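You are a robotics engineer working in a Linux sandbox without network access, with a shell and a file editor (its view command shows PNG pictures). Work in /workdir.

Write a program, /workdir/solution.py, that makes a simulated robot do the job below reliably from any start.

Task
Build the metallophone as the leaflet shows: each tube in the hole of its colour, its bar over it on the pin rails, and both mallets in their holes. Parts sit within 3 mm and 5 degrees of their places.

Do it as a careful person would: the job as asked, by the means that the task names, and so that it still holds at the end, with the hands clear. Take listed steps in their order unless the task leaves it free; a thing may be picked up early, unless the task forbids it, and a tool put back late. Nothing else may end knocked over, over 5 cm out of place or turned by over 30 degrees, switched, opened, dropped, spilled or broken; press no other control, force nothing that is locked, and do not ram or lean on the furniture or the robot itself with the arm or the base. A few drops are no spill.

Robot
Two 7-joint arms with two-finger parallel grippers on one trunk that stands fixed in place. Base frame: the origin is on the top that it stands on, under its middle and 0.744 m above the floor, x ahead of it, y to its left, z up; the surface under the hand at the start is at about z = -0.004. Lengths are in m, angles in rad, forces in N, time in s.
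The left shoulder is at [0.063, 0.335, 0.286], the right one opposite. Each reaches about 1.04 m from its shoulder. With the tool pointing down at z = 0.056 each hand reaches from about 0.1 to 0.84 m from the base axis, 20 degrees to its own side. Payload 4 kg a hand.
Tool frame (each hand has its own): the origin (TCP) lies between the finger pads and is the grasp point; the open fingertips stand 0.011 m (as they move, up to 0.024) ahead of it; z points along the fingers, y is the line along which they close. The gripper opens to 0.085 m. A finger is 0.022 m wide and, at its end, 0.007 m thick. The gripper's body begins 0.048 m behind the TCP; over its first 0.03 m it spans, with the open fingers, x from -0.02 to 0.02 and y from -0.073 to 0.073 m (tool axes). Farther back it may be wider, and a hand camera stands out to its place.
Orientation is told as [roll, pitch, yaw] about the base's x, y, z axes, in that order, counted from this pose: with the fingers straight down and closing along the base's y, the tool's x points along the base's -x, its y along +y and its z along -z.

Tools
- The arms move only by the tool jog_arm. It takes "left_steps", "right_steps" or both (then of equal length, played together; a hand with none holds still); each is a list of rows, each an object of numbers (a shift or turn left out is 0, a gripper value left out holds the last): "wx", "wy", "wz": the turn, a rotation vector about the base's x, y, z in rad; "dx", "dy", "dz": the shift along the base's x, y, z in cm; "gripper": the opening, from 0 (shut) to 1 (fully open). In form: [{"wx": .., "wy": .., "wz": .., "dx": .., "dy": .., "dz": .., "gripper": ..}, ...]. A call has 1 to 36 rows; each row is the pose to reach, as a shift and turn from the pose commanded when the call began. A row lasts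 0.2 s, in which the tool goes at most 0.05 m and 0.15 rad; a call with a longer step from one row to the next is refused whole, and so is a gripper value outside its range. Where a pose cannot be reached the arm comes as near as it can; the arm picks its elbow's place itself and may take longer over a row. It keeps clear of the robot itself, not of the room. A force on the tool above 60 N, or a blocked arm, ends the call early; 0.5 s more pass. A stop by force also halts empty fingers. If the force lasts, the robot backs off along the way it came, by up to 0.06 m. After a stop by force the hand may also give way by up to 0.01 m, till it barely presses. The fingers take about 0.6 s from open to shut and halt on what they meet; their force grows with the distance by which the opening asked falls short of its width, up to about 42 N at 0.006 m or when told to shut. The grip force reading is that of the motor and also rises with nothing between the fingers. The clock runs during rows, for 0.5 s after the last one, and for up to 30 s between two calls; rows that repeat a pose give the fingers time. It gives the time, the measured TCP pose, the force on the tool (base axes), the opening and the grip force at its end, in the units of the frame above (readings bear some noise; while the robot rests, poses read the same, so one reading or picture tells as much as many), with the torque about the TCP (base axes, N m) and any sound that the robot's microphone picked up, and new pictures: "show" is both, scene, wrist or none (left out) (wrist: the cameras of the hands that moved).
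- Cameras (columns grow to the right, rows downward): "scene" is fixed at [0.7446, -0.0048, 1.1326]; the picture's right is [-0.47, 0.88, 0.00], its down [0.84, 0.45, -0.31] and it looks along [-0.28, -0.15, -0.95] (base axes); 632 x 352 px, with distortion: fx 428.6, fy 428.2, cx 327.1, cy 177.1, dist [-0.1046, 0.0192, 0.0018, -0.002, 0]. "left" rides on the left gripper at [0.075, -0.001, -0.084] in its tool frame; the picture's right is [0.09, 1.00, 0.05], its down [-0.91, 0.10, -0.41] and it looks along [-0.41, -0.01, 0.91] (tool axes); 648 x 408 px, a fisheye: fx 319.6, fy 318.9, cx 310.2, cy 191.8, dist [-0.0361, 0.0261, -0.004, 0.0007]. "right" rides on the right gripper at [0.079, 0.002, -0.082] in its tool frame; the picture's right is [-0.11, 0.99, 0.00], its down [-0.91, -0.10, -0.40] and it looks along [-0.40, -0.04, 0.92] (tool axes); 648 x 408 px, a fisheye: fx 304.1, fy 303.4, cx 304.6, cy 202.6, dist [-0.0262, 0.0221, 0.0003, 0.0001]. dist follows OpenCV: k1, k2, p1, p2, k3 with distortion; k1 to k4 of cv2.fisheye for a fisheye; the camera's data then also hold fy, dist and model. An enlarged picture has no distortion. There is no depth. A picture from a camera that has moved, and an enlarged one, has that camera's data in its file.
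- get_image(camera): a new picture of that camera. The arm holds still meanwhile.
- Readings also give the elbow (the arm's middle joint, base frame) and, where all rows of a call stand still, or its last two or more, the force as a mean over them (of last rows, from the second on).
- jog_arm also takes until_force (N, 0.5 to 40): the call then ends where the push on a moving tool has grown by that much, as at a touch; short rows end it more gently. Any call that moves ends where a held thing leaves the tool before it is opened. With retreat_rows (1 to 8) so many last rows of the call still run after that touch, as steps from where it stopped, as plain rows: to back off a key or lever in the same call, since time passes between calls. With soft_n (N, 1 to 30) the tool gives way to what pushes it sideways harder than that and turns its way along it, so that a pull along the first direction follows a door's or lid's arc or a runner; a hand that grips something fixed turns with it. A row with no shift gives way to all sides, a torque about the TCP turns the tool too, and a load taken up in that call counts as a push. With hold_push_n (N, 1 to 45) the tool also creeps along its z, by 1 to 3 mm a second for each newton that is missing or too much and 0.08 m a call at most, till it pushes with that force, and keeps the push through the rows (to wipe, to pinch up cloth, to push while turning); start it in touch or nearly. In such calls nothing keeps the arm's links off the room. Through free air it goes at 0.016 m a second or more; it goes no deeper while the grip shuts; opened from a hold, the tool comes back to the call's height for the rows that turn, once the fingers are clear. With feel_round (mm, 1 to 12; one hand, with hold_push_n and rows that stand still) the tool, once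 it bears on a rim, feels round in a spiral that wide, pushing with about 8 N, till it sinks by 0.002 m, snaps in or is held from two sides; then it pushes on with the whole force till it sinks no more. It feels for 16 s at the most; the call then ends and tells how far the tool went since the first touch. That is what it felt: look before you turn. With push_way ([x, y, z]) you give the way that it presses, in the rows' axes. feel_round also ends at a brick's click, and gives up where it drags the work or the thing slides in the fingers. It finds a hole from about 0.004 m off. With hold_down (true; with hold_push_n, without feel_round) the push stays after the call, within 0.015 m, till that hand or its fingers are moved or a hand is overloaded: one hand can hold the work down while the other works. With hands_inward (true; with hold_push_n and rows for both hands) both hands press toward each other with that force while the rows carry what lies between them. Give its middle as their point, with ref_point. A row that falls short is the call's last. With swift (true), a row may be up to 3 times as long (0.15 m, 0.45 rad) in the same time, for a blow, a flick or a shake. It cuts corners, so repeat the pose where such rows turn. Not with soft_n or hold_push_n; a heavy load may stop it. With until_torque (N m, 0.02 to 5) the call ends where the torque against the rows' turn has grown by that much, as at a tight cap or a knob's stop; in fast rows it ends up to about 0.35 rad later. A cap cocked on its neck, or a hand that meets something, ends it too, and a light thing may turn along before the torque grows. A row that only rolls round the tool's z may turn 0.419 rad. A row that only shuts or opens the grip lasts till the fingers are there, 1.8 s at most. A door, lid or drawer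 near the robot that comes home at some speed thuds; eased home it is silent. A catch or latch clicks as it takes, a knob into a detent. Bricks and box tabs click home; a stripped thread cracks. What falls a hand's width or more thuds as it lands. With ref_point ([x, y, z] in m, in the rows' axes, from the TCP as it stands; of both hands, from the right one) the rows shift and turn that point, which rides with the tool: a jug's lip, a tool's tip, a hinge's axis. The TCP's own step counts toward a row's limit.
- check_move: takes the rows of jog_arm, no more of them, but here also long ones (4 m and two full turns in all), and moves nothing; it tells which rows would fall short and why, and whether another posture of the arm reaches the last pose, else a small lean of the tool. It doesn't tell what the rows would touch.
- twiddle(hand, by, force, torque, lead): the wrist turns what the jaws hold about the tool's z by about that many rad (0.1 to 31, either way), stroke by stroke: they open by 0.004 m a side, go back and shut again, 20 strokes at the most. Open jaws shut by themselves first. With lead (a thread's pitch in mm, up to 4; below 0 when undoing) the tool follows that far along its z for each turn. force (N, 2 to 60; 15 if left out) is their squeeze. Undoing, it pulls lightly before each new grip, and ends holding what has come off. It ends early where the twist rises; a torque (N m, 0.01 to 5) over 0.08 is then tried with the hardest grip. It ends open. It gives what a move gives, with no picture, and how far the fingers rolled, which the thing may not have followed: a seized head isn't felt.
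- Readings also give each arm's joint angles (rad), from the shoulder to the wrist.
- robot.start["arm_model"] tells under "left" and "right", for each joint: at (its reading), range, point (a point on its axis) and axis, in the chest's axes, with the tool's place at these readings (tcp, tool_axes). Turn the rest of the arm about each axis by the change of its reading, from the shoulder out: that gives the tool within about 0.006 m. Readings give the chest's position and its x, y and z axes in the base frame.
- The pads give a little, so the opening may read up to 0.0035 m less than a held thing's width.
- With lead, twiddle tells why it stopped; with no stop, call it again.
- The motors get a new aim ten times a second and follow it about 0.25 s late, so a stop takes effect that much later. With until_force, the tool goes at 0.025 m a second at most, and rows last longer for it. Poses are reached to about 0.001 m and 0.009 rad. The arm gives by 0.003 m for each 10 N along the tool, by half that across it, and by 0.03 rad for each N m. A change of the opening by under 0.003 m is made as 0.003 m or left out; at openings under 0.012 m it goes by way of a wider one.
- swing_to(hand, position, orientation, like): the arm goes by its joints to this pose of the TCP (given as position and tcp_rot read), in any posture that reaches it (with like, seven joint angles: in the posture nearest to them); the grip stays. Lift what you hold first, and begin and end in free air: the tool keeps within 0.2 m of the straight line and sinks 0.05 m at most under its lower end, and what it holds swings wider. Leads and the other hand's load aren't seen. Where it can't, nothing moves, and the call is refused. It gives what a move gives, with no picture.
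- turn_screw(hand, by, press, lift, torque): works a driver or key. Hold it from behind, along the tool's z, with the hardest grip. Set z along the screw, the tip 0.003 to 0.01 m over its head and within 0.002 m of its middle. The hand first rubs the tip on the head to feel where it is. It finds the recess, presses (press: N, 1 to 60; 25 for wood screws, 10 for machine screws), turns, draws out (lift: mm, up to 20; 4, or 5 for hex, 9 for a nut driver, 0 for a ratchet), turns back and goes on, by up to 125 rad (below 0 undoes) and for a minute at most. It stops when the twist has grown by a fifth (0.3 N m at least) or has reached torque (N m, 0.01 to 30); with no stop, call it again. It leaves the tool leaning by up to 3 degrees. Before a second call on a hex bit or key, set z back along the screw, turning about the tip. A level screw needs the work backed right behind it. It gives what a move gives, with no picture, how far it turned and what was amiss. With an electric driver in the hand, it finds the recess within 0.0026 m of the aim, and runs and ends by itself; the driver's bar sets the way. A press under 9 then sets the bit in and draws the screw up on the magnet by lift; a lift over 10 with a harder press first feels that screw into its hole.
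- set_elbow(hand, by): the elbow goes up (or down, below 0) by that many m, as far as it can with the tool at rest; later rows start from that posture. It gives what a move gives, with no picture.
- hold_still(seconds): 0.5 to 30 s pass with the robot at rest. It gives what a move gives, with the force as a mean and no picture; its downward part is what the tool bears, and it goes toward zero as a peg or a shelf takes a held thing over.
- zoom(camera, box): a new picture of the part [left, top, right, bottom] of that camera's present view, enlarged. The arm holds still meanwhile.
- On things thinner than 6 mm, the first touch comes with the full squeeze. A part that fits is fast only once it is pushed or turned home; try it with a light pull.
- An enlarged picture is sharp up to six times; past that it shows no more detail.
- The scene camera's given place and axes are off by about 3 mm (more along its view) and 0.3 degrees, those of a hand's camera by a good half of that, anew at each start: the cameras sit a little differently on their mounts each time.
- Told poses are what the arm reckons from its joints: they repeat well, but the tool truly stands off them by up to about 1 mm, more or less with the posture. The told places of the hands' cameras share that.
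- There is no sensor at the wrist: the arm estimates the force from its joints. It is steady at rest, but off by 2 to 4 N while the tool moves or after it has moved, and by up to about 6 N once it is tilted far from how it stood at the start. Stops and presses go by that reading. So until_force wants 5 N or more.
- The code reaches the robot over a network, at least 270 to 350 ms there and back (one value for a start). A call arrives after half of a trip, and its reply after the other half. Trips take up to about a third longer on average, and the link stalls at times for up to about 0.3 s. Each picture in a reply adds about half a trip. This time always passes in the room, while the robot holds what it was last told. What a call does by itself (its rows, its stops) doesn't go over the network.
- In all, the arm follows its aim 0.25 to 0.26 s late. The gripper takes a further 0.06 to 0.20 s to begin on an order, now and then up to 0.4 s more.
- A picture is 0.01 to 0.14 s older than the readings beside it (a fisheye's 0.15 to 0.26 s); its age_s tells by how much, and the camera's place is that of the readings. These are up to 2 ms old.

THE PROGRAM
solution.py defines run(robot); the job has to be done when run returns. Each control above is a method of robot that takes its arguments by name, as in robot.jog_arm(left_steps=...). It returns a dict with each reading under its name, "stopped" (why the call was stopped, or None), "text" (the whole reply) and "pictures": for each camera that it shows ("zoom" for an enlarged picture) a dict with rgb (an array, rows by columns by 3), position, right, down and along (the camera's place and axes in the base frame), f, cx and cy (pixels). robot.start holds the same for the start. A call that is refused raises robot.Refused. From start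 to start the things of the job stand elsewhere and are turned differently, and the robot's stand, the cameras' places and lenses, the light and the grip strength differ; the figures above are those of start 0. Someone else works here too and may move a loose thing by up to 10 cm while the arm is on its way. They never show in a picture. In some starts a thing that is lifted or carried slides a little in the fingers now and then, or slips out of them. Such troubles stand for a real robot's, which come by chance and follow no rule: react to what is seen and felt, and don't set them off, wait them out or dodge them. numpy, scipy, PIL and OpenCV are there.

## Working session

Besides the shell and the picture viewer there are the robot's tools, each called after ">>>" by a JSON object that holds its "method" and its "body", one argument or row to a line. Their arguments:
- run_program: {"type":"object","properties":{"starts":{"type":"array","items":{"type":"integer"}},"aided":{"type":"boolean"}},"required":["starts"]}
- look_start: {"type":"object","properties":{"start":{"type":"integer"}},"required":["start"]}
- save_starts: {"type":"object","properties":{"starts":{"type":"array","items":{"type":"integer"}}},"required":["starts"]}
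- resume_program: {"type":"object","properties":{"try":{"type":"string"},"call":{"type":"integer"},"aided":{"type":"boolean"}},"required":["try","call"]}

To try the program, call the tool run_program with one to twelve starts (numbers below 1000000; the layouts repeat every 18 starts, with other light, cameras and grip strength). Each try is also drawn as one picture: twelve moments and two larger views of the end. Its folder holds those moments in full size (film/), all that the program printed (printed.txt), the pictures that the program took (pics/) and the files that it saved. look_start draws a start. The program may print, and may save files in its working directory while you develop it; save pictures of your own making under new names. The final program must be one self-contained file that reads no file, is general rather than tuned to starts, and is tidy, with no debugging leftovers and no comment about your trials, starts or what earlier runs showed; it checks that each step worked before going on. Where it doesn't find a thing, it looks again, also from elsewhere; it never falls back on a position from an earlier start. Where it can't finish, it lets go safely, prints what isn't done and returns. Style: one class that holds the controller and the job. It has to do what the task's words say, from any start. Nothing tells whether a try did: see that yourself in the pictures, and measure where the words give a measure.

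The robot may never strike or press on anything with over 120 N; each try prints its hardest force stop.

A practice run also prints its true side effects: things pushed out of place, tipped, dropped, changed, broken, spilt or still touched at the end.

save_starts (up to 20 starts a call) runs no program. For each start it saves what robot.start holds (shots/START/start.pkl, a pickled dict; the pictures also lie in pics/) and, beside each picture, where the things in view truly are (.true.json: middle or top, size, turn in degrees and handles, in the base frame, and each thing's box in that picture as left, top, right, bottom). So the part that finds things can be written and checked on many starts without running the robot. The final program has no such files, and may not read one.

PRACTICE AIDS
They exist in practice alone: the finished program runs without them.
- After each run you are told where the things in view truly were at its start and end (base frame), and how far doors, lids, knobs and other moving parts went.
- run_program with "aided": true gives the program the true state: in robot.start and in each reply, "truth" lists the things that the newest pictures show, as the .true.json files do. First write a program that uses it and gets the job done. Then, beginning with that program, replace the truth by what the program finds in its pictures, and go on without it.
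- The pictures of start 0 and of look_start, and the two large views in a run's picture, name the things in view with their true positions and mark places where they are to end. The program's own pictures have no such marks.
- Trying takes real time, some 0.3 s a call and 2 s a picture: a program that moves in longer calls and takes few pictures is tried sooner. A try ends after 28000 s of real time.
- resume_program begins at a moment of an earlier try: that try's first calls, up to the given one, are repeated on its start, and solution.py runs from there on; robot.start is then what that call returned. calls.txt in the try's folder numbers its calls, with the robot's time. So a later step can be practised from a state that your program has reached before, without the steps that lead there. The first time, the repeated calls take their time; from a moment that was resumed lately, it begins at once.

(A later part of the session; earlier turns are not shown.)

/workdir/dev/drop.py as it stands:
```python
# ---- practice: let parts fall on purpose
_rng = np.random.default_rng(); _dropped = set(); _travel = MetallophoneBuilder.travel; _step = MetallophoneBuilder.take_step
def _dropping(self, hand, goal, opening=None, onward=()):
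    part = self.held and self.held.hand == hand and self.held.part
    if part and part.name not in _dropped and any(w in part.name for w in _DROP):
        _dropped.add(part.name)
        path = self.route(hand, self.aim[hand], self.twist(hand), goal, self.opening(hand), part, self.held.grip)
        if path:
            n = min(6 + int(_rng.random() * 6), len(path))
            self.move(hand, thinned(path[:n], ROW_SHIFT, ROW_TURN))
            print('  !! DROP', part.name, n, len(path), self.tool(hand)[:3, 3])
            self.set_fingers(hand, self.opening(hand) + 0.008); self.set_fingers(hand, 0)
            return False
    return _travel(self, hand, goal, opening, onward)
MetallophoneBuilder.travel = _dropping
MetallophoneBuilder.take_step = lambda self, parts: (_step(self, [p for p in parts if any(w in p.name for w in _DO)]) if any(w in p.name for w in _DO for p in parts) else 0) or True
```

>>> {"method": "run_program", "body": {
  "starts": [118,119,120,121,122,123,124,125,128,129,130,132]
}}

```text
start 118: the program did not end by itself; ended at 113 s after 67 calls; force stops 0; side effects: none; picture: runs/026_start118/film.png
truly, at the start (base frame, m): red resonator tube middle [0.14, -0.135, 0.039], turned 149.0 degrees; red tone bar middle [0.303, 0.262, 0.014], turned 57.0 degrees; orange resonator tube middle [0.448, -0.41, 0.035], turned 104.0 degrees; orange tone bar middle [0.76, -0.318, 0.014], turned 41.0 degrees; yellow resonator tube middle [0.595, -0.373, 0.031], turned 134.0 degrees; yellow tone bar middle [0.167, 0.136, 0.014], turned -124.0 degrees; green resonator tube middle [0.561, -0.422, 0.029], turned 143.0 degrees; green tone bar middle [0.72, -0.363, 0.014], turned 47.0 degrees; teal resonator tube middle [0.632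, -0.266, 0.026], turned 163.0 degrees; teal tone bar middle [0.253, 0.219, 0.014], turned -139.0 degrees; blue resonator tube middle [0.078, 0.087, 0.023], turned 112.0 degrees; blue tone bar middle [0.807, -0.281, 0.014], turned 34.0 degrees; purple resonator tube middle [0.087, -0.03, 0.02], turned 146.0 degrees; purple tone bar middle [0.212, 0.18, 0.014], turned 48.0 degrees; pink resonator tube middle [0.197, 0.027, 0.019], turned 116.0 degrees; pink tone bar middle [0.856, -0.238, 0.014], turned -152.0 degrees
truly, at the end (base frame, m): red resonator tube middle [0.14, -0.135, 0.039], turned 149.0 degrees; red tone bar middle [0.303, 0.262, 0.014], turned 57.0 degrees; orange resonator tube middle [0.448, -0.41, 0.035], turned 104.0 degrees; orange tone bar middle [0.76, -0.318, 0.014], turned 41.0 degrees; yellow resonator tube middle [0.595, -0.373, 0.031], turned 134.0 degrees; yellow tone bar middle [0.167, 0.136, 0.014], turned -124.0 degrees; green resonator tube middle [0.561, -0.422, 0.029], turned 143.0 degrees; green tone bar middle [0.72, -0.363, 0.014], turned 47.0 degrees; teal resonator tube middle [0.632, -0.266, 0.026], turned 163.0 degrees; teal tone bar middle [0.253, 0.219, 0.014], turned -139.0 degrees; blue resonator tube middle [0.078, 0.087, 0.023], turned 112.0 degrees; blue tone bar middle [0.807, -0.281, 0.014], turned 34.0 degrees; purple resonator tube middle [0.087, -0.03, 0.02], turned 146.0 degrees; purple tone bar middle [0.212, 0.18, 0.014], turned 48.0 degrees; pink resonator tube middle [0.197, 0.027, 0.019], turned 116.0 degrees; pink tone bar middle [0.856, -0.238, 0.014], turned -152.0 degrees
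frame right 0.7512695120132278 [ 0.4375 -0.1175  0.0934] 0.98
right [0.8328] [-0.0006  0.0001  0.0011]
right [0.857] [-0.0008  0.002   0.0013]
right [0.9268] [-0.002   0.0014  0.0012]
right [0.8326] [-0.0036  0.0015  0.0021]
right [0.8738] [-0.0041 -0.0004  0.0009]
right [0.9332] [-0.0025 -0.0017  0.0015]
left [0.8823] [-0.0056 -0.0003  0.0053]
left [0.8631] [-0.0052 -0.0005  0.0027]
left [0.9163] [-0.0009 -0.0028  0.0048]
left [0.7824] [ 0.0012 -0.001   0.006 ]
left [0.8812] [0.002  0.0004 0.0038]
left [0.8642] [-0.001   0.003   0.0037]
scene [0.8589] [-0.0003  0.0029 -0.0011]
right [0.8326] [ 0.0002 -0.0004  0.0004]
right [0.8569] [-0.0007  0.0008 -0.0004]
right [0.9271] [-0.0003 -0.0001  0.    ]
right [0.8311] [ 0.0002 -0.      0.0003]
right [0.8738] [-0.0005 -0.0001 -0.0004]
right [0.9336] [-0.0009 -0.      0.0002]
left [0.8813] [-0.0006  0.0005  0.0011]
left [0.8632] [ 0.0001 -0.0001  0.0001]
left [0.917] [ 0.0007  0.0001 -0.0001]
left [0.7893] [-0.0003  0.0003  0.0016]
left [0.8808] [ 0.0006  0.     -0.0002]
left [0.864] [ 0.0011 -0.0004 -0.0003]
scene [0.859] [-0.0001 -0.     -0.0002]
leaflet 0.7147503905525933 0.0 [-0.2195  0.2497 -0.0978] [-0.0001 -0.     -0.0036]

start 119: the program ran to its end; ended at 1388 s after 647 calls; force stops 1, the hardest at 60 N; side effects: none; picture: runs/026_start119/film.png
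truly, at the start (base frame, m): red resonator tube middle [0.403, -0.381, 0.038], turned 93.0 degrees; red tone bar middle [0.531, -0.258, 0.009], turned 0.0 degrees; orange resonator tube middle [0.407, -0.332, 0.033], turned 90.0 degrees; orange tone bar middle [0.547, 0.394, 0.009], turned -167.0 degrees; yellow resonator tube middle [0.169, 0.289, 0.029], turned 94.0 degrees; yellow tone bar middle [0.362, 0.4, 0.009], turned -179.0 degrees; green resonator tube middle [0.194, 0.475, 0.027], turned 130.0 degrees; green tone bar middle [0.417, 0.396, 0.009], turned -178.0 degrees; teal resonator tube middle [0.257, 0.277, 0.024], turned 104.0 degrees; teal tone bar middle [0.586, -0.251, 0.009], turned 180.0 degrees; blue resonator tube middle [0.377, -0.213, 0.02], turned 114.0 degrees; blue tone bar middle [0.649, -0.236, 0.009], turned -164.0 degrees; purple resonator tube middle [0.246, 0.365, 0.017], turned 96.0 degrees; purple tone bar middle [0.481, 0.4, 0.009], turned 177.0 degrees; pink resonator tube middle [0.362, -0.259, 0.016], turned 78.0 degrees; pink tone bar middle [0.467, -0.274, 0.009], turned -2.0 degrees
truly, at the end (base frame, m): red resonator tube middle [0.431, -0.091, 0.068], turned 135.0 degrees; red tone bar middle [0.432, -0.09, 0.125], turned 100.0 degrees; orange resonator tube middle [0.424, -0.051, 0.073], turned 121.0 degrees; orange tone bar middle [0.424, -0.052, 0.125], turned 100.0 degrees; yellow resonator tube middle [0.417, -0.013, 0.077], turned 44.0 degrees; yellow tone bar middle [0.418, -0.012, 0.125], turned 101.0 degrees; green resonator tube middle [0.411, 0.027, 0.079], turned 10.0 degrees; green tone bar middle [0.411, 0.027, 0.125], turned 101.0 degrees; teal resonator tube middle [0.402, 0.065, 0.083], turned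 72.0 degrees; teal tone bar middle [0.404, 0.066, 0.125], turned 101.0 degrees; blue resonator tube middle [0.396, 0.105, 0.086], turned 144.0 degrees; blue tone bar middle [0.395, 0.105, 0.125], turned 100.0 degrees; purple resonator tube middle [0.389, 0.144, 0.089], turned 70.0 degrees; purple tone bar middle [0.39, 0.144, 0.125], turned 101.0 degrees; pink resonator tube middle [0.381, 0.183, 0.09], turned 122.0 degrees; pink tone bar middle [0.382, 0.183, 0.125], turned 100.0 degrees

start 120: the program ran to its end; ended at 1370 s after 649 calls; force stops 0; side effects: none; picture: runs/026_start120/film.png
truly, at the start (base frame, m): red resonator tube middle [0.096, 0.008, 0.034], turned 151.0 degrees; red tone bar middle [0.211, 0.053, 0.009], turned -126.0 degrees; orange resonator tube middle [0.174, -0.117, 0.03], turned 124.0 degrees; orange tone bar middle [0.719, -0.329, 0.009], turned 60.0 degrees; yellow resonator tube middle [0.113, -0.123, 0.026], turned 162.0 degrees; yellow tone bar middle [0.294, 0.199, 0.009], turned -131.0 degrees; green resonator tube middle [0.224, -0.173, 0.024], turned 142.0 degrees; green tone bar middle [0.747, -0.283, 0.009], turned 67.0 degrees; teal resonator tube middle [0.467, -0.367, 0.021], turned 128.0 degrees; teal tone bar middle [0.776, -0.239, 0.009], turned 63.0 degrees; blue resonator tube middle [0.496, -0.436, 0.018], turned 150.0 degrees; blue tone bar middle [0.686, -0.385, 0.009], turned -112.0 degrees; purple resonator tube middle [0.593, -0.371, 0.015], turned 89.0 degrees; purple tone bar middle [0.238, 0.102, 0.009], turned 52.0 degrees; pink resonator tube middle [0.58, -0.476, 0.014], turned 107.0 degrees; pink tone bar middle [0.265, 0.154, 0.009], turned 50.0 degrees
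truly, at the end (base frame, m): red resonator tube middle [0.572, -0.241, 0.061], turned 60.0 degrees; red tone bar middle [0.572, -0.241, 0.112], turned 142.0 degrees; orange resonator tube middle [0.543, -0.219, 0.065], turned 60.0 degrees; orange tone bar middle [0.544, -0.219, 0.112], turned 142.0 degrees; yellow resonator tube middle [0.515, -0.197, 0.069], turned -108.0 degrees; yellow tone bar middle [0.516, -0.197, 0.112], turned 142.0 degrees; green resonator tube middle [0.487, -0.175, 0.071], turned 156.0 degrees; green tone bar middle [0.488, -0.175, 0.112], turned 142.0 degrees; teal resonator tube middle [0.46, -0.153, 0.074], turned -170.0 degrees; teal tone bar middle [0.46, -0.153, 0.112], turned 142.0 degrees; blue resonator tube middle [0.431, -0.132, 0.077], turned -150.0 degrees; blue tone bar middle [0.432, -0.132, 0.112], turned 142.0 degrees; purple resonator tube middle [0.404, -0.109, 0.08], turned 136.0 degrees; purple tone bar middle [0.404, -0.11, 0.112], turned 142.0 degrees; pink resonator tube middle [0.375, -0.088, 0.081], turned 153.0 degrees; pink tone bar middle [0.375, -0.088, 0.112], turned 142.0 degrees

start 121: the program ran to its end; ended at 1203 s after 580 calls; force stops 0; side effects: none; picture: runs/026_start121/film.png
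truly, at the start (base frame, m): red resonator tube middle [0.649, -0.363, 0.036], turned 130.0 degrees; red tone bar middle [0.705, -0.473, 0.011], turned -145.0 degrees; orange resonator tube middle [0.24, 0.026, 0.031], turned 157.0 degrees; orange tone bar middle [0.266, 0.088, 0.011], turned 28.0 degrees; yellow resonator tube middle [0.523, -0.419, 0.028], turned 123.0 degrees; yellow tone bar middle [0.805, -0.41, 0.011], turned 28.0 degrees; green resonator tube middle [0.188, 0.185, 0.026], turned 103.0 degrees; green tone bar middle [0.393, 0.195, 0.011], turned -140.0 degrees; teal resonator tube middle [0.572, -0.512, 0.023], turned 175.0 degrees; teal tone bar middle [0.356, 0.159, 0.011], turned -136.0 degrees; blue resonator tube middle [0.158, 0.017, 0.02], turned 118.0 degrees; blue tone bar middle [0.757, -0.441, 0.011], turned -150.0 degrees; purple resonator tube middle [0.276, -0.049, 0.017], turned 123.0 degrees; purple tone bar middle [0.31, 0.123, 0.011], turned -137.0 degrees; pink resonator tube middle [0.587, -0.589, 0.016], turned 129.0 degrees; pink tone bar middle [0.658, -0.506, 0.011], turned 24.0 degrees
truly, at the end (base frame, m): red resonator tube middle [0.513, -0.313, 0.062], turned 128.0 degrees; red tone bar middle [0.512, -0.313, 0.112], turned 124.0 degrees; orange resonator tube middle [0.492, -0.285, 0.066], turned 81.0 degrees; orange tone bar middle [0.493, -0.284, 0.112], turned 125.0 degrees; yellow resonator tube middle [0.472, -0.255, 0.07], turned 144.0 degrees; yellow tone bar middle [0.472, -0.255, 0.112], turned 124.0 degrees; green resonator tube middle [0.453, -0.227, 0.072], turned 25.0 degrees; green tone bar middle [0.452, -0.227, 0.112], turned 124.0 degrees; teal tone bar middle [0.433, -0.198, 0.112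], turned 124.0 degrees; blue resonator tube middle [0.413, -0.168, 0.078], turned 57.0 degrees; blue tone bar middle [0.413, -0.169, 0.112], turned 125.0 degrees; purple resonator tube middle [0.393, -0.14, 0.081], turned 139.0 degrees; purple tone bar middle [0.393, -0.14, 0.112], turned 124.0 degrees; pink resonator tube middle [0.373, -0.112, 0.082], turned -168.0 degrees; pink tone bar middle [0.373, -0.112, 0.112], turned 125.0 degrees; pin rail middle [0.475, -0.19, 0.107], turned 128.0 degrees

start 122: the program ran to its end; ended at 1405 s after 694 calls; force stops 0; side effects: none; picture: runs/026_start122/film.png
truly, at the start (base frame, m): red resonator tube middle [0.592, -0.381, 0.035], turned 130.0 degrees; red tone bar middle [0.728, -0.227, 0.009], turned 40.0 degrees; orange resonator tube middle [0.151, -0.057, 0.03], turned 134.0 degrees; orange tone bar middle [0.76, -0.189, 0.009], turned 36.0 degrees; yellow resonator tube middle [0.551, -0.36, 0.026], turned 116.0 degrees; yellow tone bar middle [0.256, 0.258, 0.009], turned 48.0 degrees; green resonator tube middle [0.185, -0.126, 0.024], turned 145.0 degrees; green tone bar middle [0.155, 0.135, 0.009], turned 55.0 degrees; teal resonator tube middle [0.093, 0.053, 0.021], turned 126.0 degrees; teal tone bar middle [0.805, -0.152, 0.009], turned -142.0 degrees; blue resonator tube middle [0.806, -0.358, 0.018], turned 96.0 degrees; blue tone bar middle [0.194, 0.181, 0.009], turned 52.0 degrees; purple resonator tube middle [0.682, -0.387, 0.015], turned 170.0 degrees; purple tone bar middle [0.226, 0.223, 0.009], turned 53.0 degrees; pink resonator tube middle [0.021, 0.081, 0.014], turned 123.0 degrees; pink tone bar middle [0.686, -0.269, 0.009], turned 31.0 degrees
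truly, at the end (base frame, m): red resonator tube middle [0.509, -0.243, 0.063], turned 142.0 degrees; red tone bar middle [0.51, -0.243, 0.116], turned 127.0 degrees; orange resonator tube middle [0.487, -0.213, 0.067], turned 58.0 degrees; orange tone bar middle [0.488, -0.213, 0.116], turned 127.0 degrees; yellow resonator tube middle [0.465, -0.183, 0.071], turned 126.0 degrees; yellow tone bar middle [0.465, -0.183, 0.116], turned 127.0 degrees; green resonator tube middle [0.442, -0.154, 0.073], turned 82.0 degrees; green tone bar middle [0.442, -0.153, 0.116], turned 128.0 degrees; teal resonator tube middle [0.42, -0.124, 0.076], turned 15.0 degrees; teal tone bar middle [0.42, -0.124, 0.116], turned 127.0 degrees; blue resonator tube middle [0.398, -0.095, 0.079], turned 91.0 degrees; blue tone bar middle [0.398, -0.094, 0.116], turned 128.0 degrees; purple resonator tube middle [0.374, -0.065, 0.082], turned -141.0 degrees; purple tone bar middle [0.375, -0.065, 0.116], turned 127.0 degrees; pink resonator tube middle [0.352, -0.035, 0.083], turned 64.0 degrees; pink tone bar middle [0.352, -0.035, 0.116], turned 128.0 degrees

start 123: the program ran to its end; ended at 1332 s after 669 calls; force stops 0; side effects: none; picture: runs/026_start123/film.png
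truly, at the start (base frame, m): red resonator tube middle [0.098, -0.131, 0.04], turned 140.0 degrees; red tone bar middle [0.753, -0.245, 0.014], turned 57.0 degrees; orange resonator tube middle [0.545, -0.356, 0.036], turned 108.0 degrees; orange tone bar middle [0.817, -0.163, 0.014], turned -121.0 degrees; yellow resonator tube middle [0.715, -0.354, 0.032], turned 132.0 degrees; yellow tone bar middle [0.17, 0.087, 0.014], turned 51.0 degrees; green resonator tube middle [0.143, 0.013, 0.03], turned 118.0 degrees; green tone bar middle [0.284, 0.207, 0.014], turned -136.0 degrees; teal resonator tube middle [0.206, -0.016, 0.027], turned 149.0 degrees; teal tone bar middle [0.792, -0.202, 0.014], turned 57.0 degrees; blue resonator tube middle [0.626, -0.385, 0.024], turned 163.0 degrees; blue tone bar middle [0.206, 0.129, 0.014], turned 43.0 degrees; purple resonator tube middle [0.221, -0.162, 0.02], turned 152.0 degrees; purple tone bar middle [0.249, 0.168, 0.014], turned -138.0 degrees; pink resonator tube middle [0.69, -0.493, 0.019], turned 116.0 degrees; pink tone bar middle [0.716, -0.289, 0.014], turned 68.0 degrees
truly, at the end (base frame, m): red resonator tube middle [0.568, -0.201, 0.069], turned -134.0 degrees; red tone bar middle [0.569, -0.202, 0.123], turned 144.0 degrees; orange resonator tube middle [0.537, -0.179, 0.074], turned 124.0 degrees; orange tone bar middle [0.537, -0.178, 0.123], turned 144.0 degrees; yellow resonator tube middle [0.507, -0.156, 0.078], turned 149.0 degrees; yellow tone bar middle [0.507, -0.156, 0.123], turned 144.0 degrees; green resonator tube middle [0.476, -0.134, 0.08], turned 59.0 degrees; green tone bar middle [0.477, -0.135, 0.123], turned 144.0 degrees; teal resonator tube middle [0.445, -0.112,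 0.083], turned 179.0 degrees; teal tone bar middle [0.446, -0.112, 0.123], turned 144.0 degrees; blue resonator tube middle [0.415, -0.089, 0.086], turned 154.0 degrees; blue tone bar middle [0.416, -0.089, 0.123], turned 144.0 degrees; purple resonator tube middle [0.384, -0.068, 0.089], turned 168.0 degrees; purple tone bar middle [0.385, -0.067, 0.123], turned 144.0 degrees; pink resonator tube middle [0.354, -0.045, 0.09], turned 179.0 degrees; pink tone bar middle [0.355, -0.044, 0.123], turned 144.0 degrees

start 124: the program did not end by itself; ended at 115 s after 68 calls; force stops 0; side effects: none; picture: runs/026_start124/film.png
truly, at the start (base frame, m): red resonator tube middle [0.122, -0.021, 0.038], turned 115.0 degrees; red tone bar middle [0.408, 0.206, 0.013], turned -148.0 degrees; orange resonator tube middle [0.127, 0.101, 0.034], turned 131.0 degrees; orange tone bar middle [0.685, -0.422, 0.013], turned 10.0 degrees; yellow resonator tube middle [0.418, -0.391, 0.03], turned 117.0 degrees; yellow tone bar middle [0.304, 0.152, 0.013], turned -148.0 degrees; green resonator tube middle [0.168, -0.072, 0.028], turned 87.0 degrees; green tone bar middle [0.247, 0.123, 0.013], turned 28.0 degrees; teal resonator tube middle [0.443, -0.481, 0.025], turned 139.0 degrees; teal tone bar middle [0.626, -0.434, 0.013], turned -173.0 degrees; blue resonator tube middle [0.118, 0.154, 0.022], turned 110.0 degrees; blue tone bar middle [0.356, 0.183, 0.013], turned 34.0 degrees; purple resonator tube middle [0.611, -0.571, 0.019], turned 98.0 degrees; purple tone bar middle [0.745, -0.405, 0.013], turned -160.0 degrees; pink resonator tube middle [0.52, -0.485, 0.018], turned 129.0 degrees; pink tone bar middle [0.575, -0.447, 0.013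], turned 16.0 degrees
truly, at the end (base frame, m): red resonator tube middle [0.122, -0.021, 0.038], turned 115.0 degrees; red tone bar middle [0.408, 0.206, 0.013], turned -148.0 degrees; orange resonator tube middle [0.127, 0.101, 0.034], turned 131.0 degrees; orange tone bar middle [0.685, -0.422, 0.013], turned 10.0 degrees; yellow resonator tube middle [0.418, -0.391, 0.03], turned 117.0 degrees; yellow tone bar middle [0.304, 0.152, 0.013], turned -148.0 degrees; green resonator tube middle [0.168, -0.072, 0.028], turned 87.0 degrees; green tone bar middle [0.247, 0.123, 0.013], turned 28.0 degrees; teal resonator tube middle [0.443, -0.481, 0.025], turned 139.0 degrees; teal tone bar middle [0.626, -0.434, 0.013], turned -173.0 degrees; blue resonator tube middle [0.118, 0.154, 0.022], turned 110.0 degrees; blue tone bar middle [0.356, 0.183, 0.013], turned 34.0 degrees; purple resonator tube middle [0.611, -0.571, 0.019], turned 98.0 degrees; purple tone bar middle [0.745, -0.405, 0.013], turned -160.0 degrees; pink resonator tube middle [0.52, -0.485, 0.018], turned 129.0 degrees; pink tone bar middle [0.575, -0.447, 0.013], turned 16.0 degrees
frame right 0.7493142682054069 [ 0.4215 -0.18    0.0934] 0.98
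right [0.8406] [-0.0026  0.0065 -0.0054]
right [0.8575] [-0.0011  0.005  -0.0038]
right [0.8647] [-0.0022  0.0019 -0.0045]
right [0.8313] [-0.0082  0.0052 -0.0025]
right [0.8252] [-0.0043 -0.0023 -0.0037]
right [0.8658] [-0.0002 -0.0025 -0.004 ]
left [0.8519] [ 0.0018 -0.007  -0.0036]
left [0.9063] [ 0.0006 -0.0024 -0.0038]
left [0.8652] [-0.0012 -0.0002 -0.0045]
left [0.8603] [-0.0019 -0.0029 -0.0043]
left [0.8288] [-0.0039  0.0012 -0.0048]
left [0.8413] [-0.0048 -0.002  -0.0046]
scene [0.8184] [-0.0125  0.0056 -0.0095]
right [0.8409] [ 0.     -0.0003  0.0001]
right [0.8586] [-0.0012  0.0006 -0.0005]
right [0.8663] [0.0006 0.0007 0.    ]
right [0.8289] [0.0003 0.0001 0.0003]
right [0.8251] [ 0.0002 -0.0003  0.0002]
right [0.8657] [ 0.0005 -0.0004 -0.    ]
left [0.8496] [-0.0003  0.0004  0.0005]
left [0.9051] [-0.0002 -0.0001  0.0002]
left [0.8651] [-0.0003  0.      0.0004]
left [0.8615] [0.     0.0005 0.0007]
left [0.8285] [-0.      0.0001 -0.0002]
left [0.8411] [-0.     -0.0002 -0.    ]
scene [0.8173] [ 0.0004 -0.0003  0.0004]
leaflet 0.6440938012887173 0.0 [-0.3071  0.1753 -0.0964] [ 0.0001  0.0001 -0.0626]

start 125: the program ran to its end; ended at 1850 s after 846 calls; force stops 0; side effects: none; picture: runs/026_start125/film.png
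truly, at the start (base frame, m): red resonator tube middle [0.796, -0.375, 0.033], turned 147.0 degrees; red tone bar middle [0.315, 0.228, 0.011], turned 65.0 degrees; orange resonator tube middle [0.7, -0.36, 0.029], turned 167.0 degrees; orange tone bar middle [0.772, -0.229, 0.011], turned 39.0 degrees; yellow resonator tube middle [0.191, 0.038, 0.025], turned 128.0 degrees; yellow tone bar middle [0.251, 0.078, 0.011], turned 56.0 degrees; green resonator tube middle [0.361, 0.05, 0.023], turned 150.0 degrees; green tone bar middle [0.269, 0.123, 0.011], turned -120.0 degrees; teal resonator tube middle [0.2, -0.099, 0.021], turned 138.0 degrees; teal tone bar middle [0.815, -0.202, 0.011], turned -135.0 degrees; blue resonator tube middle [0.66, -0.293, 0.018], turned 136.0 degrees; blue tone bar middle [0.861, -0.171, 0.011], turned -142.0 degrees; purple resonator tube middle [0.76, -0.423, 0.015], turned 161.0 degrees; purple tone bar middle [0.292, 0.177, 0.011], turned 61.0 degrees; pink resonator tube middle [0.13, -0.033, 0.014], turned 142.0 degrees; pink tone bar middle [0.722, -0.268, 0.011], turned -136.0 degrees
truly, at the end (base frame, m): red resonator tube middle [0.594, -0.207, 0.06], turned 169.0 degrees; red tone bar middle [0.594, -0.208, 0.11], turned 143.0 degrees; orange resonator tube middle [0.566, -0.186, 0.064], turned -179.0 degrees; orange tone bar middle [0.566, -0.185, 0.11], turned 143.0 degrees; yellow resonator tube middle [0.539, -0.164, 0.068], turned 44.0 degrees; yellow tone bar middle [0.539, -0.165, 0.11], turned 143.0 degrees; green resonator tube middle [0.511, -0.143, 0.07], turned 121.0 degrees; green tone bar middle [0.512, -0.144, 0.11], turned 143.0 degrees; teal resonator tube middle [0.483, -0.123, 0.072],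 turned 91.0 degrees; teal tone bar middle [0.483, -0.122, 0.11], turned 143.0 degrees; blue resonator tube middle [0.456, -0.101, 0.075], turned 167.0 degrees; blue tone bar middle [0.877, -0.162, 0.004], turned -145.0 degrees; purple resonator tube middle [0.428, -0.08, 0.078], turned -150.0 degrees; purple tone bar middle [0.429, -0.081, 0.11], turned 143.0 degrees; pink resonator tube middle [0.4, -0.059, 0.079], turned 151.0 degrees; pink tone bar middle [0.401, -0.059, 0.11], turned 143.0 degrees

start 128: the program ran to its end; ended at 1269 s after 625 calls; force stops 0; side effects: none; picture: runs/026_start128/film.png
truly, at the start (base frame, m): red resonator tube middle [0.33, -0.065, 0.037], turned 74.0 degrees; red tone bar middle [0.562, -0.075, 0.011], turned -2.0 degrees; orange resonator tube middle [0.27, 0.592, 0.032], turned 92.0 degrees; orange tone bar middle [0.512, 0.661, 0.011], turned 177.0 degrees; yellow resonator tube middle [0.328, -0.128, 0.028], turned 51.0 degrees; yellow tone bar middle [0.507, -0.068, 0.011], turned -10.0 degrees; green resonator tube middle [0.135, 0.625, 0.026], turned 133.0 degrees; green tone bar middle [0.346, 0.605, 0.011], turned 15.0 degrees; teal resonator tube middle [0.179, 0.423, 0.023], turned 65.0 degrees; teal tone bar middle [0.456, 0.642, 0.011], turned 4.0 degrees; blue resonator tube middle [0.311, 0.012, 0.02], turned 64.0 degrees; blue tone bar middle [0.627, -0.082, 0.011], turned 2.0 degrees; purple resonator tube middle [0.189, 0.524, 0.017], turned 110.0 degrees; purple tone bar middle [0.394, 0.622, 0.011], turned -172.0 degrees; pink resonator tube middle [0.359, -0.195, 0.016], turned 71.0 degrees; pink tone bar middle [0.445, -0.058, 0.011], turned -174.0 degrees
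truly, at the end (base frame, m): red resonator tube middle [0.402, 0.114, 0.065], turned 106.0 degrees; red tone bar middle [0.403, 0.114, 0.118], turned 100.0 degrees; orange resonator tube middle [0.396, 0.151, 0.07], turned 30.0 degrees; orange tone bar middle [0.396, 0.152, 0.118], turned 100.0 degrees; yellow resonator tube middle [0.389, 0.187, 0.074], turned 101.0 degrees; yellow tone bar middle [0.39, 0.188, 0.118], turned 99.0 degrees; green resonator tube middle [0.383, 0.224, 0.076], turned 13.0 degrees; green tone bar middle [0.383, 0.224, 0.118], turned 100.0 degrees; teal resonator tube middle [0.377, 0.261, 0.079], turned -20.0 degrees; teal tone bar middle [0.377, 0.261, 0.118], turned 100.0 degrees; blue resonator tube middle [0.371, 0.298, 0.082], turned 107.0 degrees; blue tone bar middle [0.371, 0.297, 0.118], turned 100.0 degrees; purple resonator tube middle [0.364, 0.334, 0.085], turned 24.0 degrees; purple tone bar middle [0.365, 0.334, 0.118], turned 100.0 degrees; pink resonator tube middle [0.357, 0.371, 0.086], turned 112.0 degrees; pink tone bar middle [0.358, 0.372, 0.118], turned 100.0 degrees

start 129: the program ran to its end; ended at 1324 s after 625 calls; force stops 0; side effects: none; picture: runs/026_start129/film.png
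truly, at the start (base frame, m): red resonator tube middle [0.25, 0.364, 0.033], turned 80.0 degrees; red tone bar middle [0.603, 0.461, 0.008], turned -47.0 degrees; orange resonator tube middle [0.338, -0.092, 0.029], turned 50.0 degrees; orange tone bar middle [0.464, -0.163, 0.008], turned -8.0 degrees; yellow resonator tube middle [0.339, -0.249, 0.025], turned 93.0 degrees; yellow tone bar middle [0.481, 0.562, 0.008], turned -34.0 degrees; green resonator tube middle [0.312, -0.129, 0.023], turned 114.0 degrees; green tone bar middle [0.522, 0.529, 0.008], turned -28.0 degrees; teal resonator tube middle [0.342, -0.182, 0.02], turned 84.0 degrees; teal tone bar middle [0.573, -0.173, 0.008], turned 179.0 degrees; blue resonator tube middle [0.312, 0.354, 0.017], turned 89.0 degrees; blue tone bar middle [0.517, -0.163, 0.008], turned 171.0 degrees; purple resonator tube middle [0.368, 0.489, 0.014], turned 93.0 degrees; purple tone bar middle [0.559, 0.494, 0.008], turned -34.0 degrees; pink resonator tube middle [0.276, 0.539, 0.013], turned 76.0 degrees; pink tone bar middle [0.415, -0.16, 0.008], turned -14.0 degrees
truly, at the end (base frame, m): red resonator tube middle [0.405, 0.042, 0.06], turned 53.0 degrees; red tone bar middle [0.405, 0.042, 0.111], turned 84.0 degrees; orange resonator tube middle [0.409, 0.077, 0.064], turned 91.0 degrees; orange tone bar middle [0.409, 0.077, 0.111], turned 84.0 degrees; yellow resonator tube middle [0.413, 0.112, 0.068], turned 138.0 degrees; yellow tone bar middle [0.412, 0.111, 0.111], turned 84.0 degrees; green resonator tube middle [0.416, 0.147, 0.07], turned 161.0 degrees; green tone bar middle [0.416, 0.148, 0.111], turned 84.0 degrees; teal resonator tube middle [0.42, 0.183, 0.073], turned 128.0 degrees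; teal tone bar middle [0.419, 0.183, 0.111], turned 84.0 degrees; blue resonator tube middle [0.424, 0.218, 0.076], turned 30.0 degrees; blue tone bar middle [0.423, 0.218, 0.111], turned 84.0 degrees; purple resonator tube middle [0.427, 0.254, 0.079], turned 33.0 degrees; purple tone bar middle [0.427, 0.254, 0.111], turned 84.0 degrees; pink resonator tube middle [0.431, 0.289, 0.08], turned -2.0 degrees; pink tone bar middle [0.431, 0.289, 0.111], turned 84.0 degrees

start 130: the program did not end by itself; ended at 113 s after 65 calls; force stops 0; side effects: none; picture: runs/026_start130/film.png
truly, at the start (base frame, m): red resonator tube middle [0.424, -0.472, 0.037], turned 101.0 degrees; red tone bar middle [0.615, -0.406, 0.009], turned 29.0 degrees; orange resonator tube middle [0.148, -0.063, 0.033], turned 167.0 degrees; orange tone bar middle [0.231, 0.108, 0.009], turned -149.0 degrees; yellow resonator tube middle [0.108, 0.201, 0.028], turned 145.0 degrees; yellow tone bar middle [0.665, -0.376, 0.009], turned -151.0 degrees; green resonator tube middle [0.185, -0.027, 0.026], turned 124.0 degrees; green tone bar middle [0.568, -0.438, 0.009], turned -151.0 degrees; teal resonator tube middle [0.61, -0.538, 0.023], turned 93.0 degrees; teal tone bar middle [0.373, 0.213, 0.009], turned 52.0 degrees; blue resonator tube middle [0.36, -0.313, 0.02], turned 74.0 degrees; blue tone bar middle [0.278, 0.147, 0.009], turned -150.0 degrees; purple resonator tube middle [0.115, 0.011, 0.017], turned 133.0 degrees; purple tone bar middle [0.329, 0.173, 0.009], turned 39.0 degrees; pink resonator tube middle [0.528, -0.535, 0.016], turned 111.0 degrees; pink tone bar middle [0.716, -0.338, 0.009], turned -156.0 degrees
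truly, at the end (base frame, m): red resonator tube middle [0.424, -0.472, 0.037], turned 101.0 degrees; red tone bar middle [0.615, -0.406, 0.009], turned 29.0 degrees; orange resonator tube middle [0.148, -0.063, 0.033], turned 167.0 degrees; orange tone bar middle [0.231, 0.108, 0.009], turned -149.0 degrees; yellow resonator tube middle [0.108, 0.201, 0.028], turned 145.0 degrees; yellow tone bar middle [0.665, -0.376, 0.009], turned -151.0 degrees; green resonator tube middle [0.185, -0.027, 0.026], turned 124.0 degrees; green tone bar middle [0.568, -0.438, 0.009], turned -151.0 degrees; teal resonator tube middle [0.61, -0.538, 0.023], turned 93.0 degrees; teal tone bar middle [0.373, 0.213, 0.009], turned 52.0 degrees; blue resonator tube middle [0.36, -0.313, 0.02], turned 74.0 degrees; blue tone bar middle [0.278, 0.147, 0.009], turned -150.0 degrees; purple resonator tube middle [0.115, 0.011, 0.017], turned 133.0 degrees; purple tone bar middle [0.329, 0.173, 0.009], turned 39.0 degrees; pink resonator tube middle [0.528, -0.535, 0.016], turned 111.0 degrees; pink tone bar middle [0.716, -0.338, 0.009], turned -156.0 degrees
frame right 0.7484265686035796 [ 0.416  -0.17    0.1014] 1.06
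right [0.8748] [-0.0014  0.0006 -0.0075]
right [0.8625] [-0.0006  0.0025 -0.0051]
right [0.892] [-0.0033  0.0029 -0.0055]
right [0.8485] [-0.008   0.0024 -0.0053]
right [0.8797] [-0.0067 -0.0016 -0.0053]
right [0.8557] [-0.0024 -0.004  -0.0053]
left [0.8136] [-0.0032 -0.0009 -0.0031]
left [0.8711] [-0.0032 -0.0005 -0.0036]
left [0.8872] [-0.0035  0.0008 -0.0036]
left [0.9013] [-0.0039  0.0011 -0.0035]
left [0.8721] [-0.0052  0.0015 -0.0041]
left [0.886] [-0.0054  0.0004 -0.0039]
scene [0.8907] [-0.0071 -0.0003 -0.0024]
right [0.8765] [-0.0002  0.0003 -0.0005]
right [0.8634] [-0.0002 -0.0001 -0.0003]
right [0.8902] [ 0.001  -0.0002  0.0009]
right [0.8471] [-0.0001  0.0002 -0.    ]
right [0.881] [ 0.0005 -0.0005  0.0005]
right [0.8576] [ 0.0006 -0.0008  0.0004]
left [0.8148] [-0.0004  0.0002  0.0004]
left [0.8704] [-0.      0.0003 -0.0001]
left [0.8876] [-0.0005  0.0003  0.0003]
left [0.9017] [0.0001 0.0004 0.0005]
left [0.872] [-0.0006  0.0003 -0.0003]
left [0.8862] [-0.0003  0.0007 -0.0002]
scene [0.8928] [0.0001 0.0001 0.0003]
leaflet 0.7721079951993528 0.0 [-0.277   0.1951 -0.1059] [-0.0001  0.      0.0176]

start 132: the program ran to its end; ended at 1149 s after 596 calls; force stops 0; side effects: none; picture: runs/026_start132/film.png
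truly, at the start (base frame, m): red resonator tube middle [0.59, -0.448, 0.03], turned 176.0 degrees; red tone bar middle [0.221, 0.108, 0.006], turned -139.0 degrees; orange resonator tube middle [0.698, -0.488, 0.026], turned 138.0 degrees; orange tone bar middle [0.336, 0.216, 0.006], turned -144.0 degrees; yellow resonator tube middle [0.085, 0.03, 0.022], turned -180.0 degrees; yellow tone bar middle [0.719, -0.338, 0.006], turned -164.0 degrees; green resonator tube middle [0.485, -0.383, 0.02], turned 135.0 degrees; green tone bar middle [0.815, -0.29, 0.006], turned 25.0 degrees; teal resonator tube middle [0.121, -0.058, 0.017], turned 132.0 degrees; teal tone bar middle [0.302, 0.181, 0.006], turned -141.0 degrees; blue resonator tube middle [0.073, 0.147, 0.014], turned 154.0 degrees; blue tone bar middle [0.767, -0.314, 0.006], turned -158.0 degrees; purple resonator tube middle [0.643, -0.262, 0.011], turned 150.0 degrees; purple tone bar middle [0.262, 0.142, 0.006], turned 32.0 degrees; pink resonator tube middle [0.215, -0.016, 0.01], turned 139.0 degrees; pink tone bar middle [0.672, -0.368, 0.006], turned -167.0 degrees
truly, at the end (base frame, m): red resonator tube middle [0.543, -0.22, 0.057], turned -171.0 degrees; red tone bar middle [0.543, -0.22, 0.109], turned 139.0 degrees; orange resonator tube middle [0.515, -0.197, 0.062], turned 170.0 degrees; orange tone bar middle [0.515, -0.196, 0.109], turned 140.0 degrees; yellow resonator tube middle [0.488, -0.174, 0.066], turned 120.0 degrees; yellow tone bar middle [0.489, -0.174, 0.109], turned 140.0 degrees; green resonator tube middle [0.461, -0.151, 0.068], turned 167.0 degrees; green tone bar middle [0.46, -0.15, 0.109], turned 140.0 degrees; teal resonator tube middle [0.433, -0.127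, 0.071], turned 88.0 degrees; teal tone bar middle [0.433, -0.127, 0.109], turned 140.0 degrees; blue resonator tube middle [0.406, -0.104, 0.074], turned 76.0 degrees; blue tone bar middle [0.405, -0.104, 0.109], turned 140.0 degrees; purple resonator tube middle [0.378, -0.081, 0.076], turned -164.0 degrees; purple tone bar middle [0.378, -0.081, 0.109], turned 139.0 degrees; pink resonator tube middle [0.351, -0.057, 0.077], turned 141.0 degrees; pink tone bar middle [0.351, -0.058, 0.109], turned 140.0 degrees
```

```bash
cd /workdir; ls; ls -d runs/* 2>/dev/null | tail -5; free -m; nproc; cat /sys/fs/cgroup/memory.max /sys/fs/cgroup/memory.peak /sys/fs/cgroup/memory.events 2>/dev/null; cat dev/sum.sh; cat dev/mk.sh; wc -l src/*.py
```

```text
__pycache__
dev
pics
runs
shots
solution.py
src
src_017
src_019
src_023
start0
v
runs/026_start125
runs/026_start128
runs/026_start129
runs/026_start130
runs/026_start132
               total        used        free      shared  buff/cache   available
Mem:            3984         376        3327          13         523        3608
Swap:              0           0           0
2
#!/bin/bash
# sum.sh RUN [width]: the notable lines of each try
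for d in /workdir/runs/$(printf %03d $1)_*; do echo "== ${d##*_}"; grep -E '!!|^[a-z]+ [a-z]+: |CRASH|Error|File "|Not done|is built|^real' $d/printed.txt | grep -v 'mishap at' | cut -c1-${2:-130} | head -${3:-25}; done
#!/bin/bash
# mk.sh [final | drop "do,do" "drop,drop"]: put the sources together into solution.py
cd /workdir
if [ "$1" = final ]; then cat src/*.py | grep -v '#DEV' > solution.py
elif [ "$1" = drop ]; then (cat src/*.py dev/rec.py dev/drop.py; echo "_DO = '$2'.split(','); _DROP = '$3'.split(',')") > solution.py
else cat src/*.py dev/rec.py > solution.py; fi
cat src/*.py > dev/sol.py
python3 -m py_compile solution.py && wc -l solution.py
    64 src/a_head.py
   167 src/b_geometry.py
   207 src/c_shapes.py
   185 src/d_vision.py
   186 src/e_search.py
   293 src/f_arms.py
   329 src/g_survey.py
   144 src/h_plan.py
   333 src/i_work.py
     4 src/z_tail.py
  1912 total
```

```bash
cd /workdir; dev/sum.sh 26 150 14; for s in 118 124 130; do echo "--- $s"; ls -la --time-style=full-iso runs/026_start$s | head; tail -3 runs/026_start$s/calls.txt | cut -c1-200; tail -5 runs/026_start$s/printed.txt | cut -c1-300; done; dmesg 2>/dev/null | tail -20
```

```text
== start118
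== start119
  !! stopped 106 stopped in row 4 (right hand): the force on the tool changed by as much as was asked; the commanded pose now lies on the row's line, 
  !! stopped 107 stopped in row 4 (right hand): the force on the tool changed by as much as was asked; the commanded pose now lies on the row's line, 
  !! stopped 281 stopped in row 3 (left hand): the force on the tool passed its limit at 60 N (the readings are from after the stop); the commanded po
first rail: it has turned in the fingers
The metallophone is built.
real 2305 cpu 278 calls 648
== start120
teal tube: it is no longer where it was seen
   !! follow 0.76 [-0.9, -0.1, -0.2] [0, 0, -1]
The metallophone is built.
real 2248 cpu 261 calls 650
== start121
second rail: it has turned in the fingers
The metallophone is built.
real 2137 cpu 229 calls 581
== start122
purple tube: it is no longer where it was seen
   !! follow 0.79 [-0.3, -0.1, -0.2] [0, 0, -1]
The metallophone is built.
real 2277 cpu 243 calls 695
== start123
blue tube: it is no longer where it was seen
   !! follow 0.75 [-0.1, -0.8, -0.1] [0, 0, 0]
The metallophone is built.
real 2243 cpu 249 calls 670
== start124
== start125
  !! stopped 448 stopped in row 1 (right hand): the held thing left the tool; the commanded pose is now the measured one
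blue bar: the fingers did not close on it
   !! follow 0.68 [0.1, -0.0, 0.1] [0, 0, 1]
blue bar: the fingers did not close on it
   !! follow 0.68 [-0.0, 0.1, 0.0] [0, 0, 0]
blue bar: neither hand can take it
   !! follow 0.68 [-0.0, -0.1, 0.1] [0, 0, 0]
blue bar: neither hand can take it
   !! follow 0.68 [-0.0, 0.0, 0.0] [0, 0, 0]
blue bar: neither hand can take it
   !! follow 0.68 [-0.0, -0.0, 0.0] [0, 0, 0]
blue bar: neither hand can take it
Not done: a step of the leaflet could not be finished. Not in place: blue bar, first mallet, second mallet.
real 2796 cpu 525 calls 847
== start128
The metallophone is built.
real 2200 cpu 247 calls 626
== start129
second mallet: it does not show clearly in the fingers
The metallophone is built.
real 2214 cpu 245 calls 626
== start130
== start132
The metallophone is built.
real 2038 cpu 222 calls 597
--- 118
total 1496
drwxr-xr-x  4 agent agent    4096 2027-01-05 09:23:12.555786949 +0000 .
drwxr-xr-x 91 agent agent    4096 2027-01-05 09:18:47.935775788 +0000 ..
-rw-r--r--  1 agent agent    1250 1970-01-01 00:00:00.000000000 +0000 calls.txt
drwxr-xr-x  2 agent agent    4096 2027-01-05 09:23:12.327786939 +0000 film
-rw-r--r--  1 agent agent 1396411 1970-01-01 00:00:00.000000000 +0000 film.png
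drwxr-xr-x  2 agent agent    4096 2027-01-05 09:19:36.325597718 +0000 pics
-rw-r--r--  1 agent agent    1192 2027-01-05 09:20:13.099779380 +0000 printed.txt
-rw-r--r--  1 agent agent  109576 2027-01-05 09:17:41.449996103 +0000 solution.py
65 111.7 s swing_to
66 112.1 s get_image
67 112.7 s zoom
left [0.7893] [-0.0003  0.0003  0.0016]
left [0.8808] [ 0.0006  0.     -0.0002]
left [0.864] [ 0.0011 -0.0004 -0.0003]
scene [0.859] [-0.0001 -0.     -0.0002]
leaflet 0.7147503905525933 0.0 [-0.2195  0.2497 -0.0978] [-0.0001 -0.     -0.0036]
--- 124
total 1520
drwxr-xr-x  4 agent agent    4096 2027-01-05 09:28:57.995801519 +0000 .
drwxr-xr-x 91 agent agent    4096 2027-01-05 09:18:47.935775788 +0000 ..
-rw-r--r--  1 agent agent    1270 1970-01-01 00:00:00.000000000 +0000 calls.txt
drwxr-xr-x  2 agent agent    4096 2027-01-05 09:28:57.223801486 +0000 film
-rw-r--r--  1 agent agent 1418123 1970-01-01 00:00:00.000000000 +0000 film.png
drwxr-xr-x  2 agent agent    4096 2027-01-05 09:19:59.629079516 +0000 pics
-rw-r--r--  1 agent agent    1190 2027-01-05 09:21:06.547781634 +0000 printed.txt
-rw-r--r--  1 agent agent  109576 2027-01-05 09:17:53.097769854 +0000 solution.py
66 113.9 s swing_to
67 114.3 s get_image
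68 114.9 s zoom
left [0.8615] [0.     0.0005 0.0007]
left [0.8285] [-0.      0.0001 -0.0002]
left [0.8411] [-0.     -0.0002 -0.    ]
scene [0.8173] [ 0.0004 -0.0003  0.0004]
leaflet 0.6440938012887173 0.0 [-0.3071  0.1753 -0.0964] [ 0.0001  0.0001 -0.0626]
--- 130
total 1588
drwxr-xr-x  4 agent agent    4096 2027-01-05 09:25:49.043793549 +0000 .
drwxr-xr-x 91 agent agent    4096 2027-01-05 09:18:47.935775788 +0000 ..
-rw-r--r--  1 agent agent    1211 1970-01-01 00:00:00.000000000 +0000 calls.txt
drwxr-xr-x  2 agent agent    4096 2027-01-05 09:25:48.399793522 +0000 film
-rw-r--r--  1 agent agent 1489706 1970-01-01 00:00:00.000000000 +0000 film.png
drwxr-xr-x  2 agent agent    4096 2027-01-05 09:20:41.257437761 +0000 pics
-rw-r--r--  1 agent agent    1189 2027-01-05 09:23:54.323788711 +0000 printed.txt
-rw-r--r--  1 agent agent  109576 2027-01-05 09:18:20.656046215 +0000 solution.py
63 111.6 s swing_to
64 112.1 s get_image
65 112.7 s zoom
left [0.9017] [0.0001 0.0004 0.0005]
left [0.872] [-0.0006  0.0003 -0.0003]
left [0.8862] [-0.0003  0.0007 -0.0002]
scene [0.8928] [0.0001 0.0001 0.0003]
leaflet 0.7721079951993528 0.0 [-0.277   0.1951 -0.1059] [-0.0001  0.      0.0176]
```

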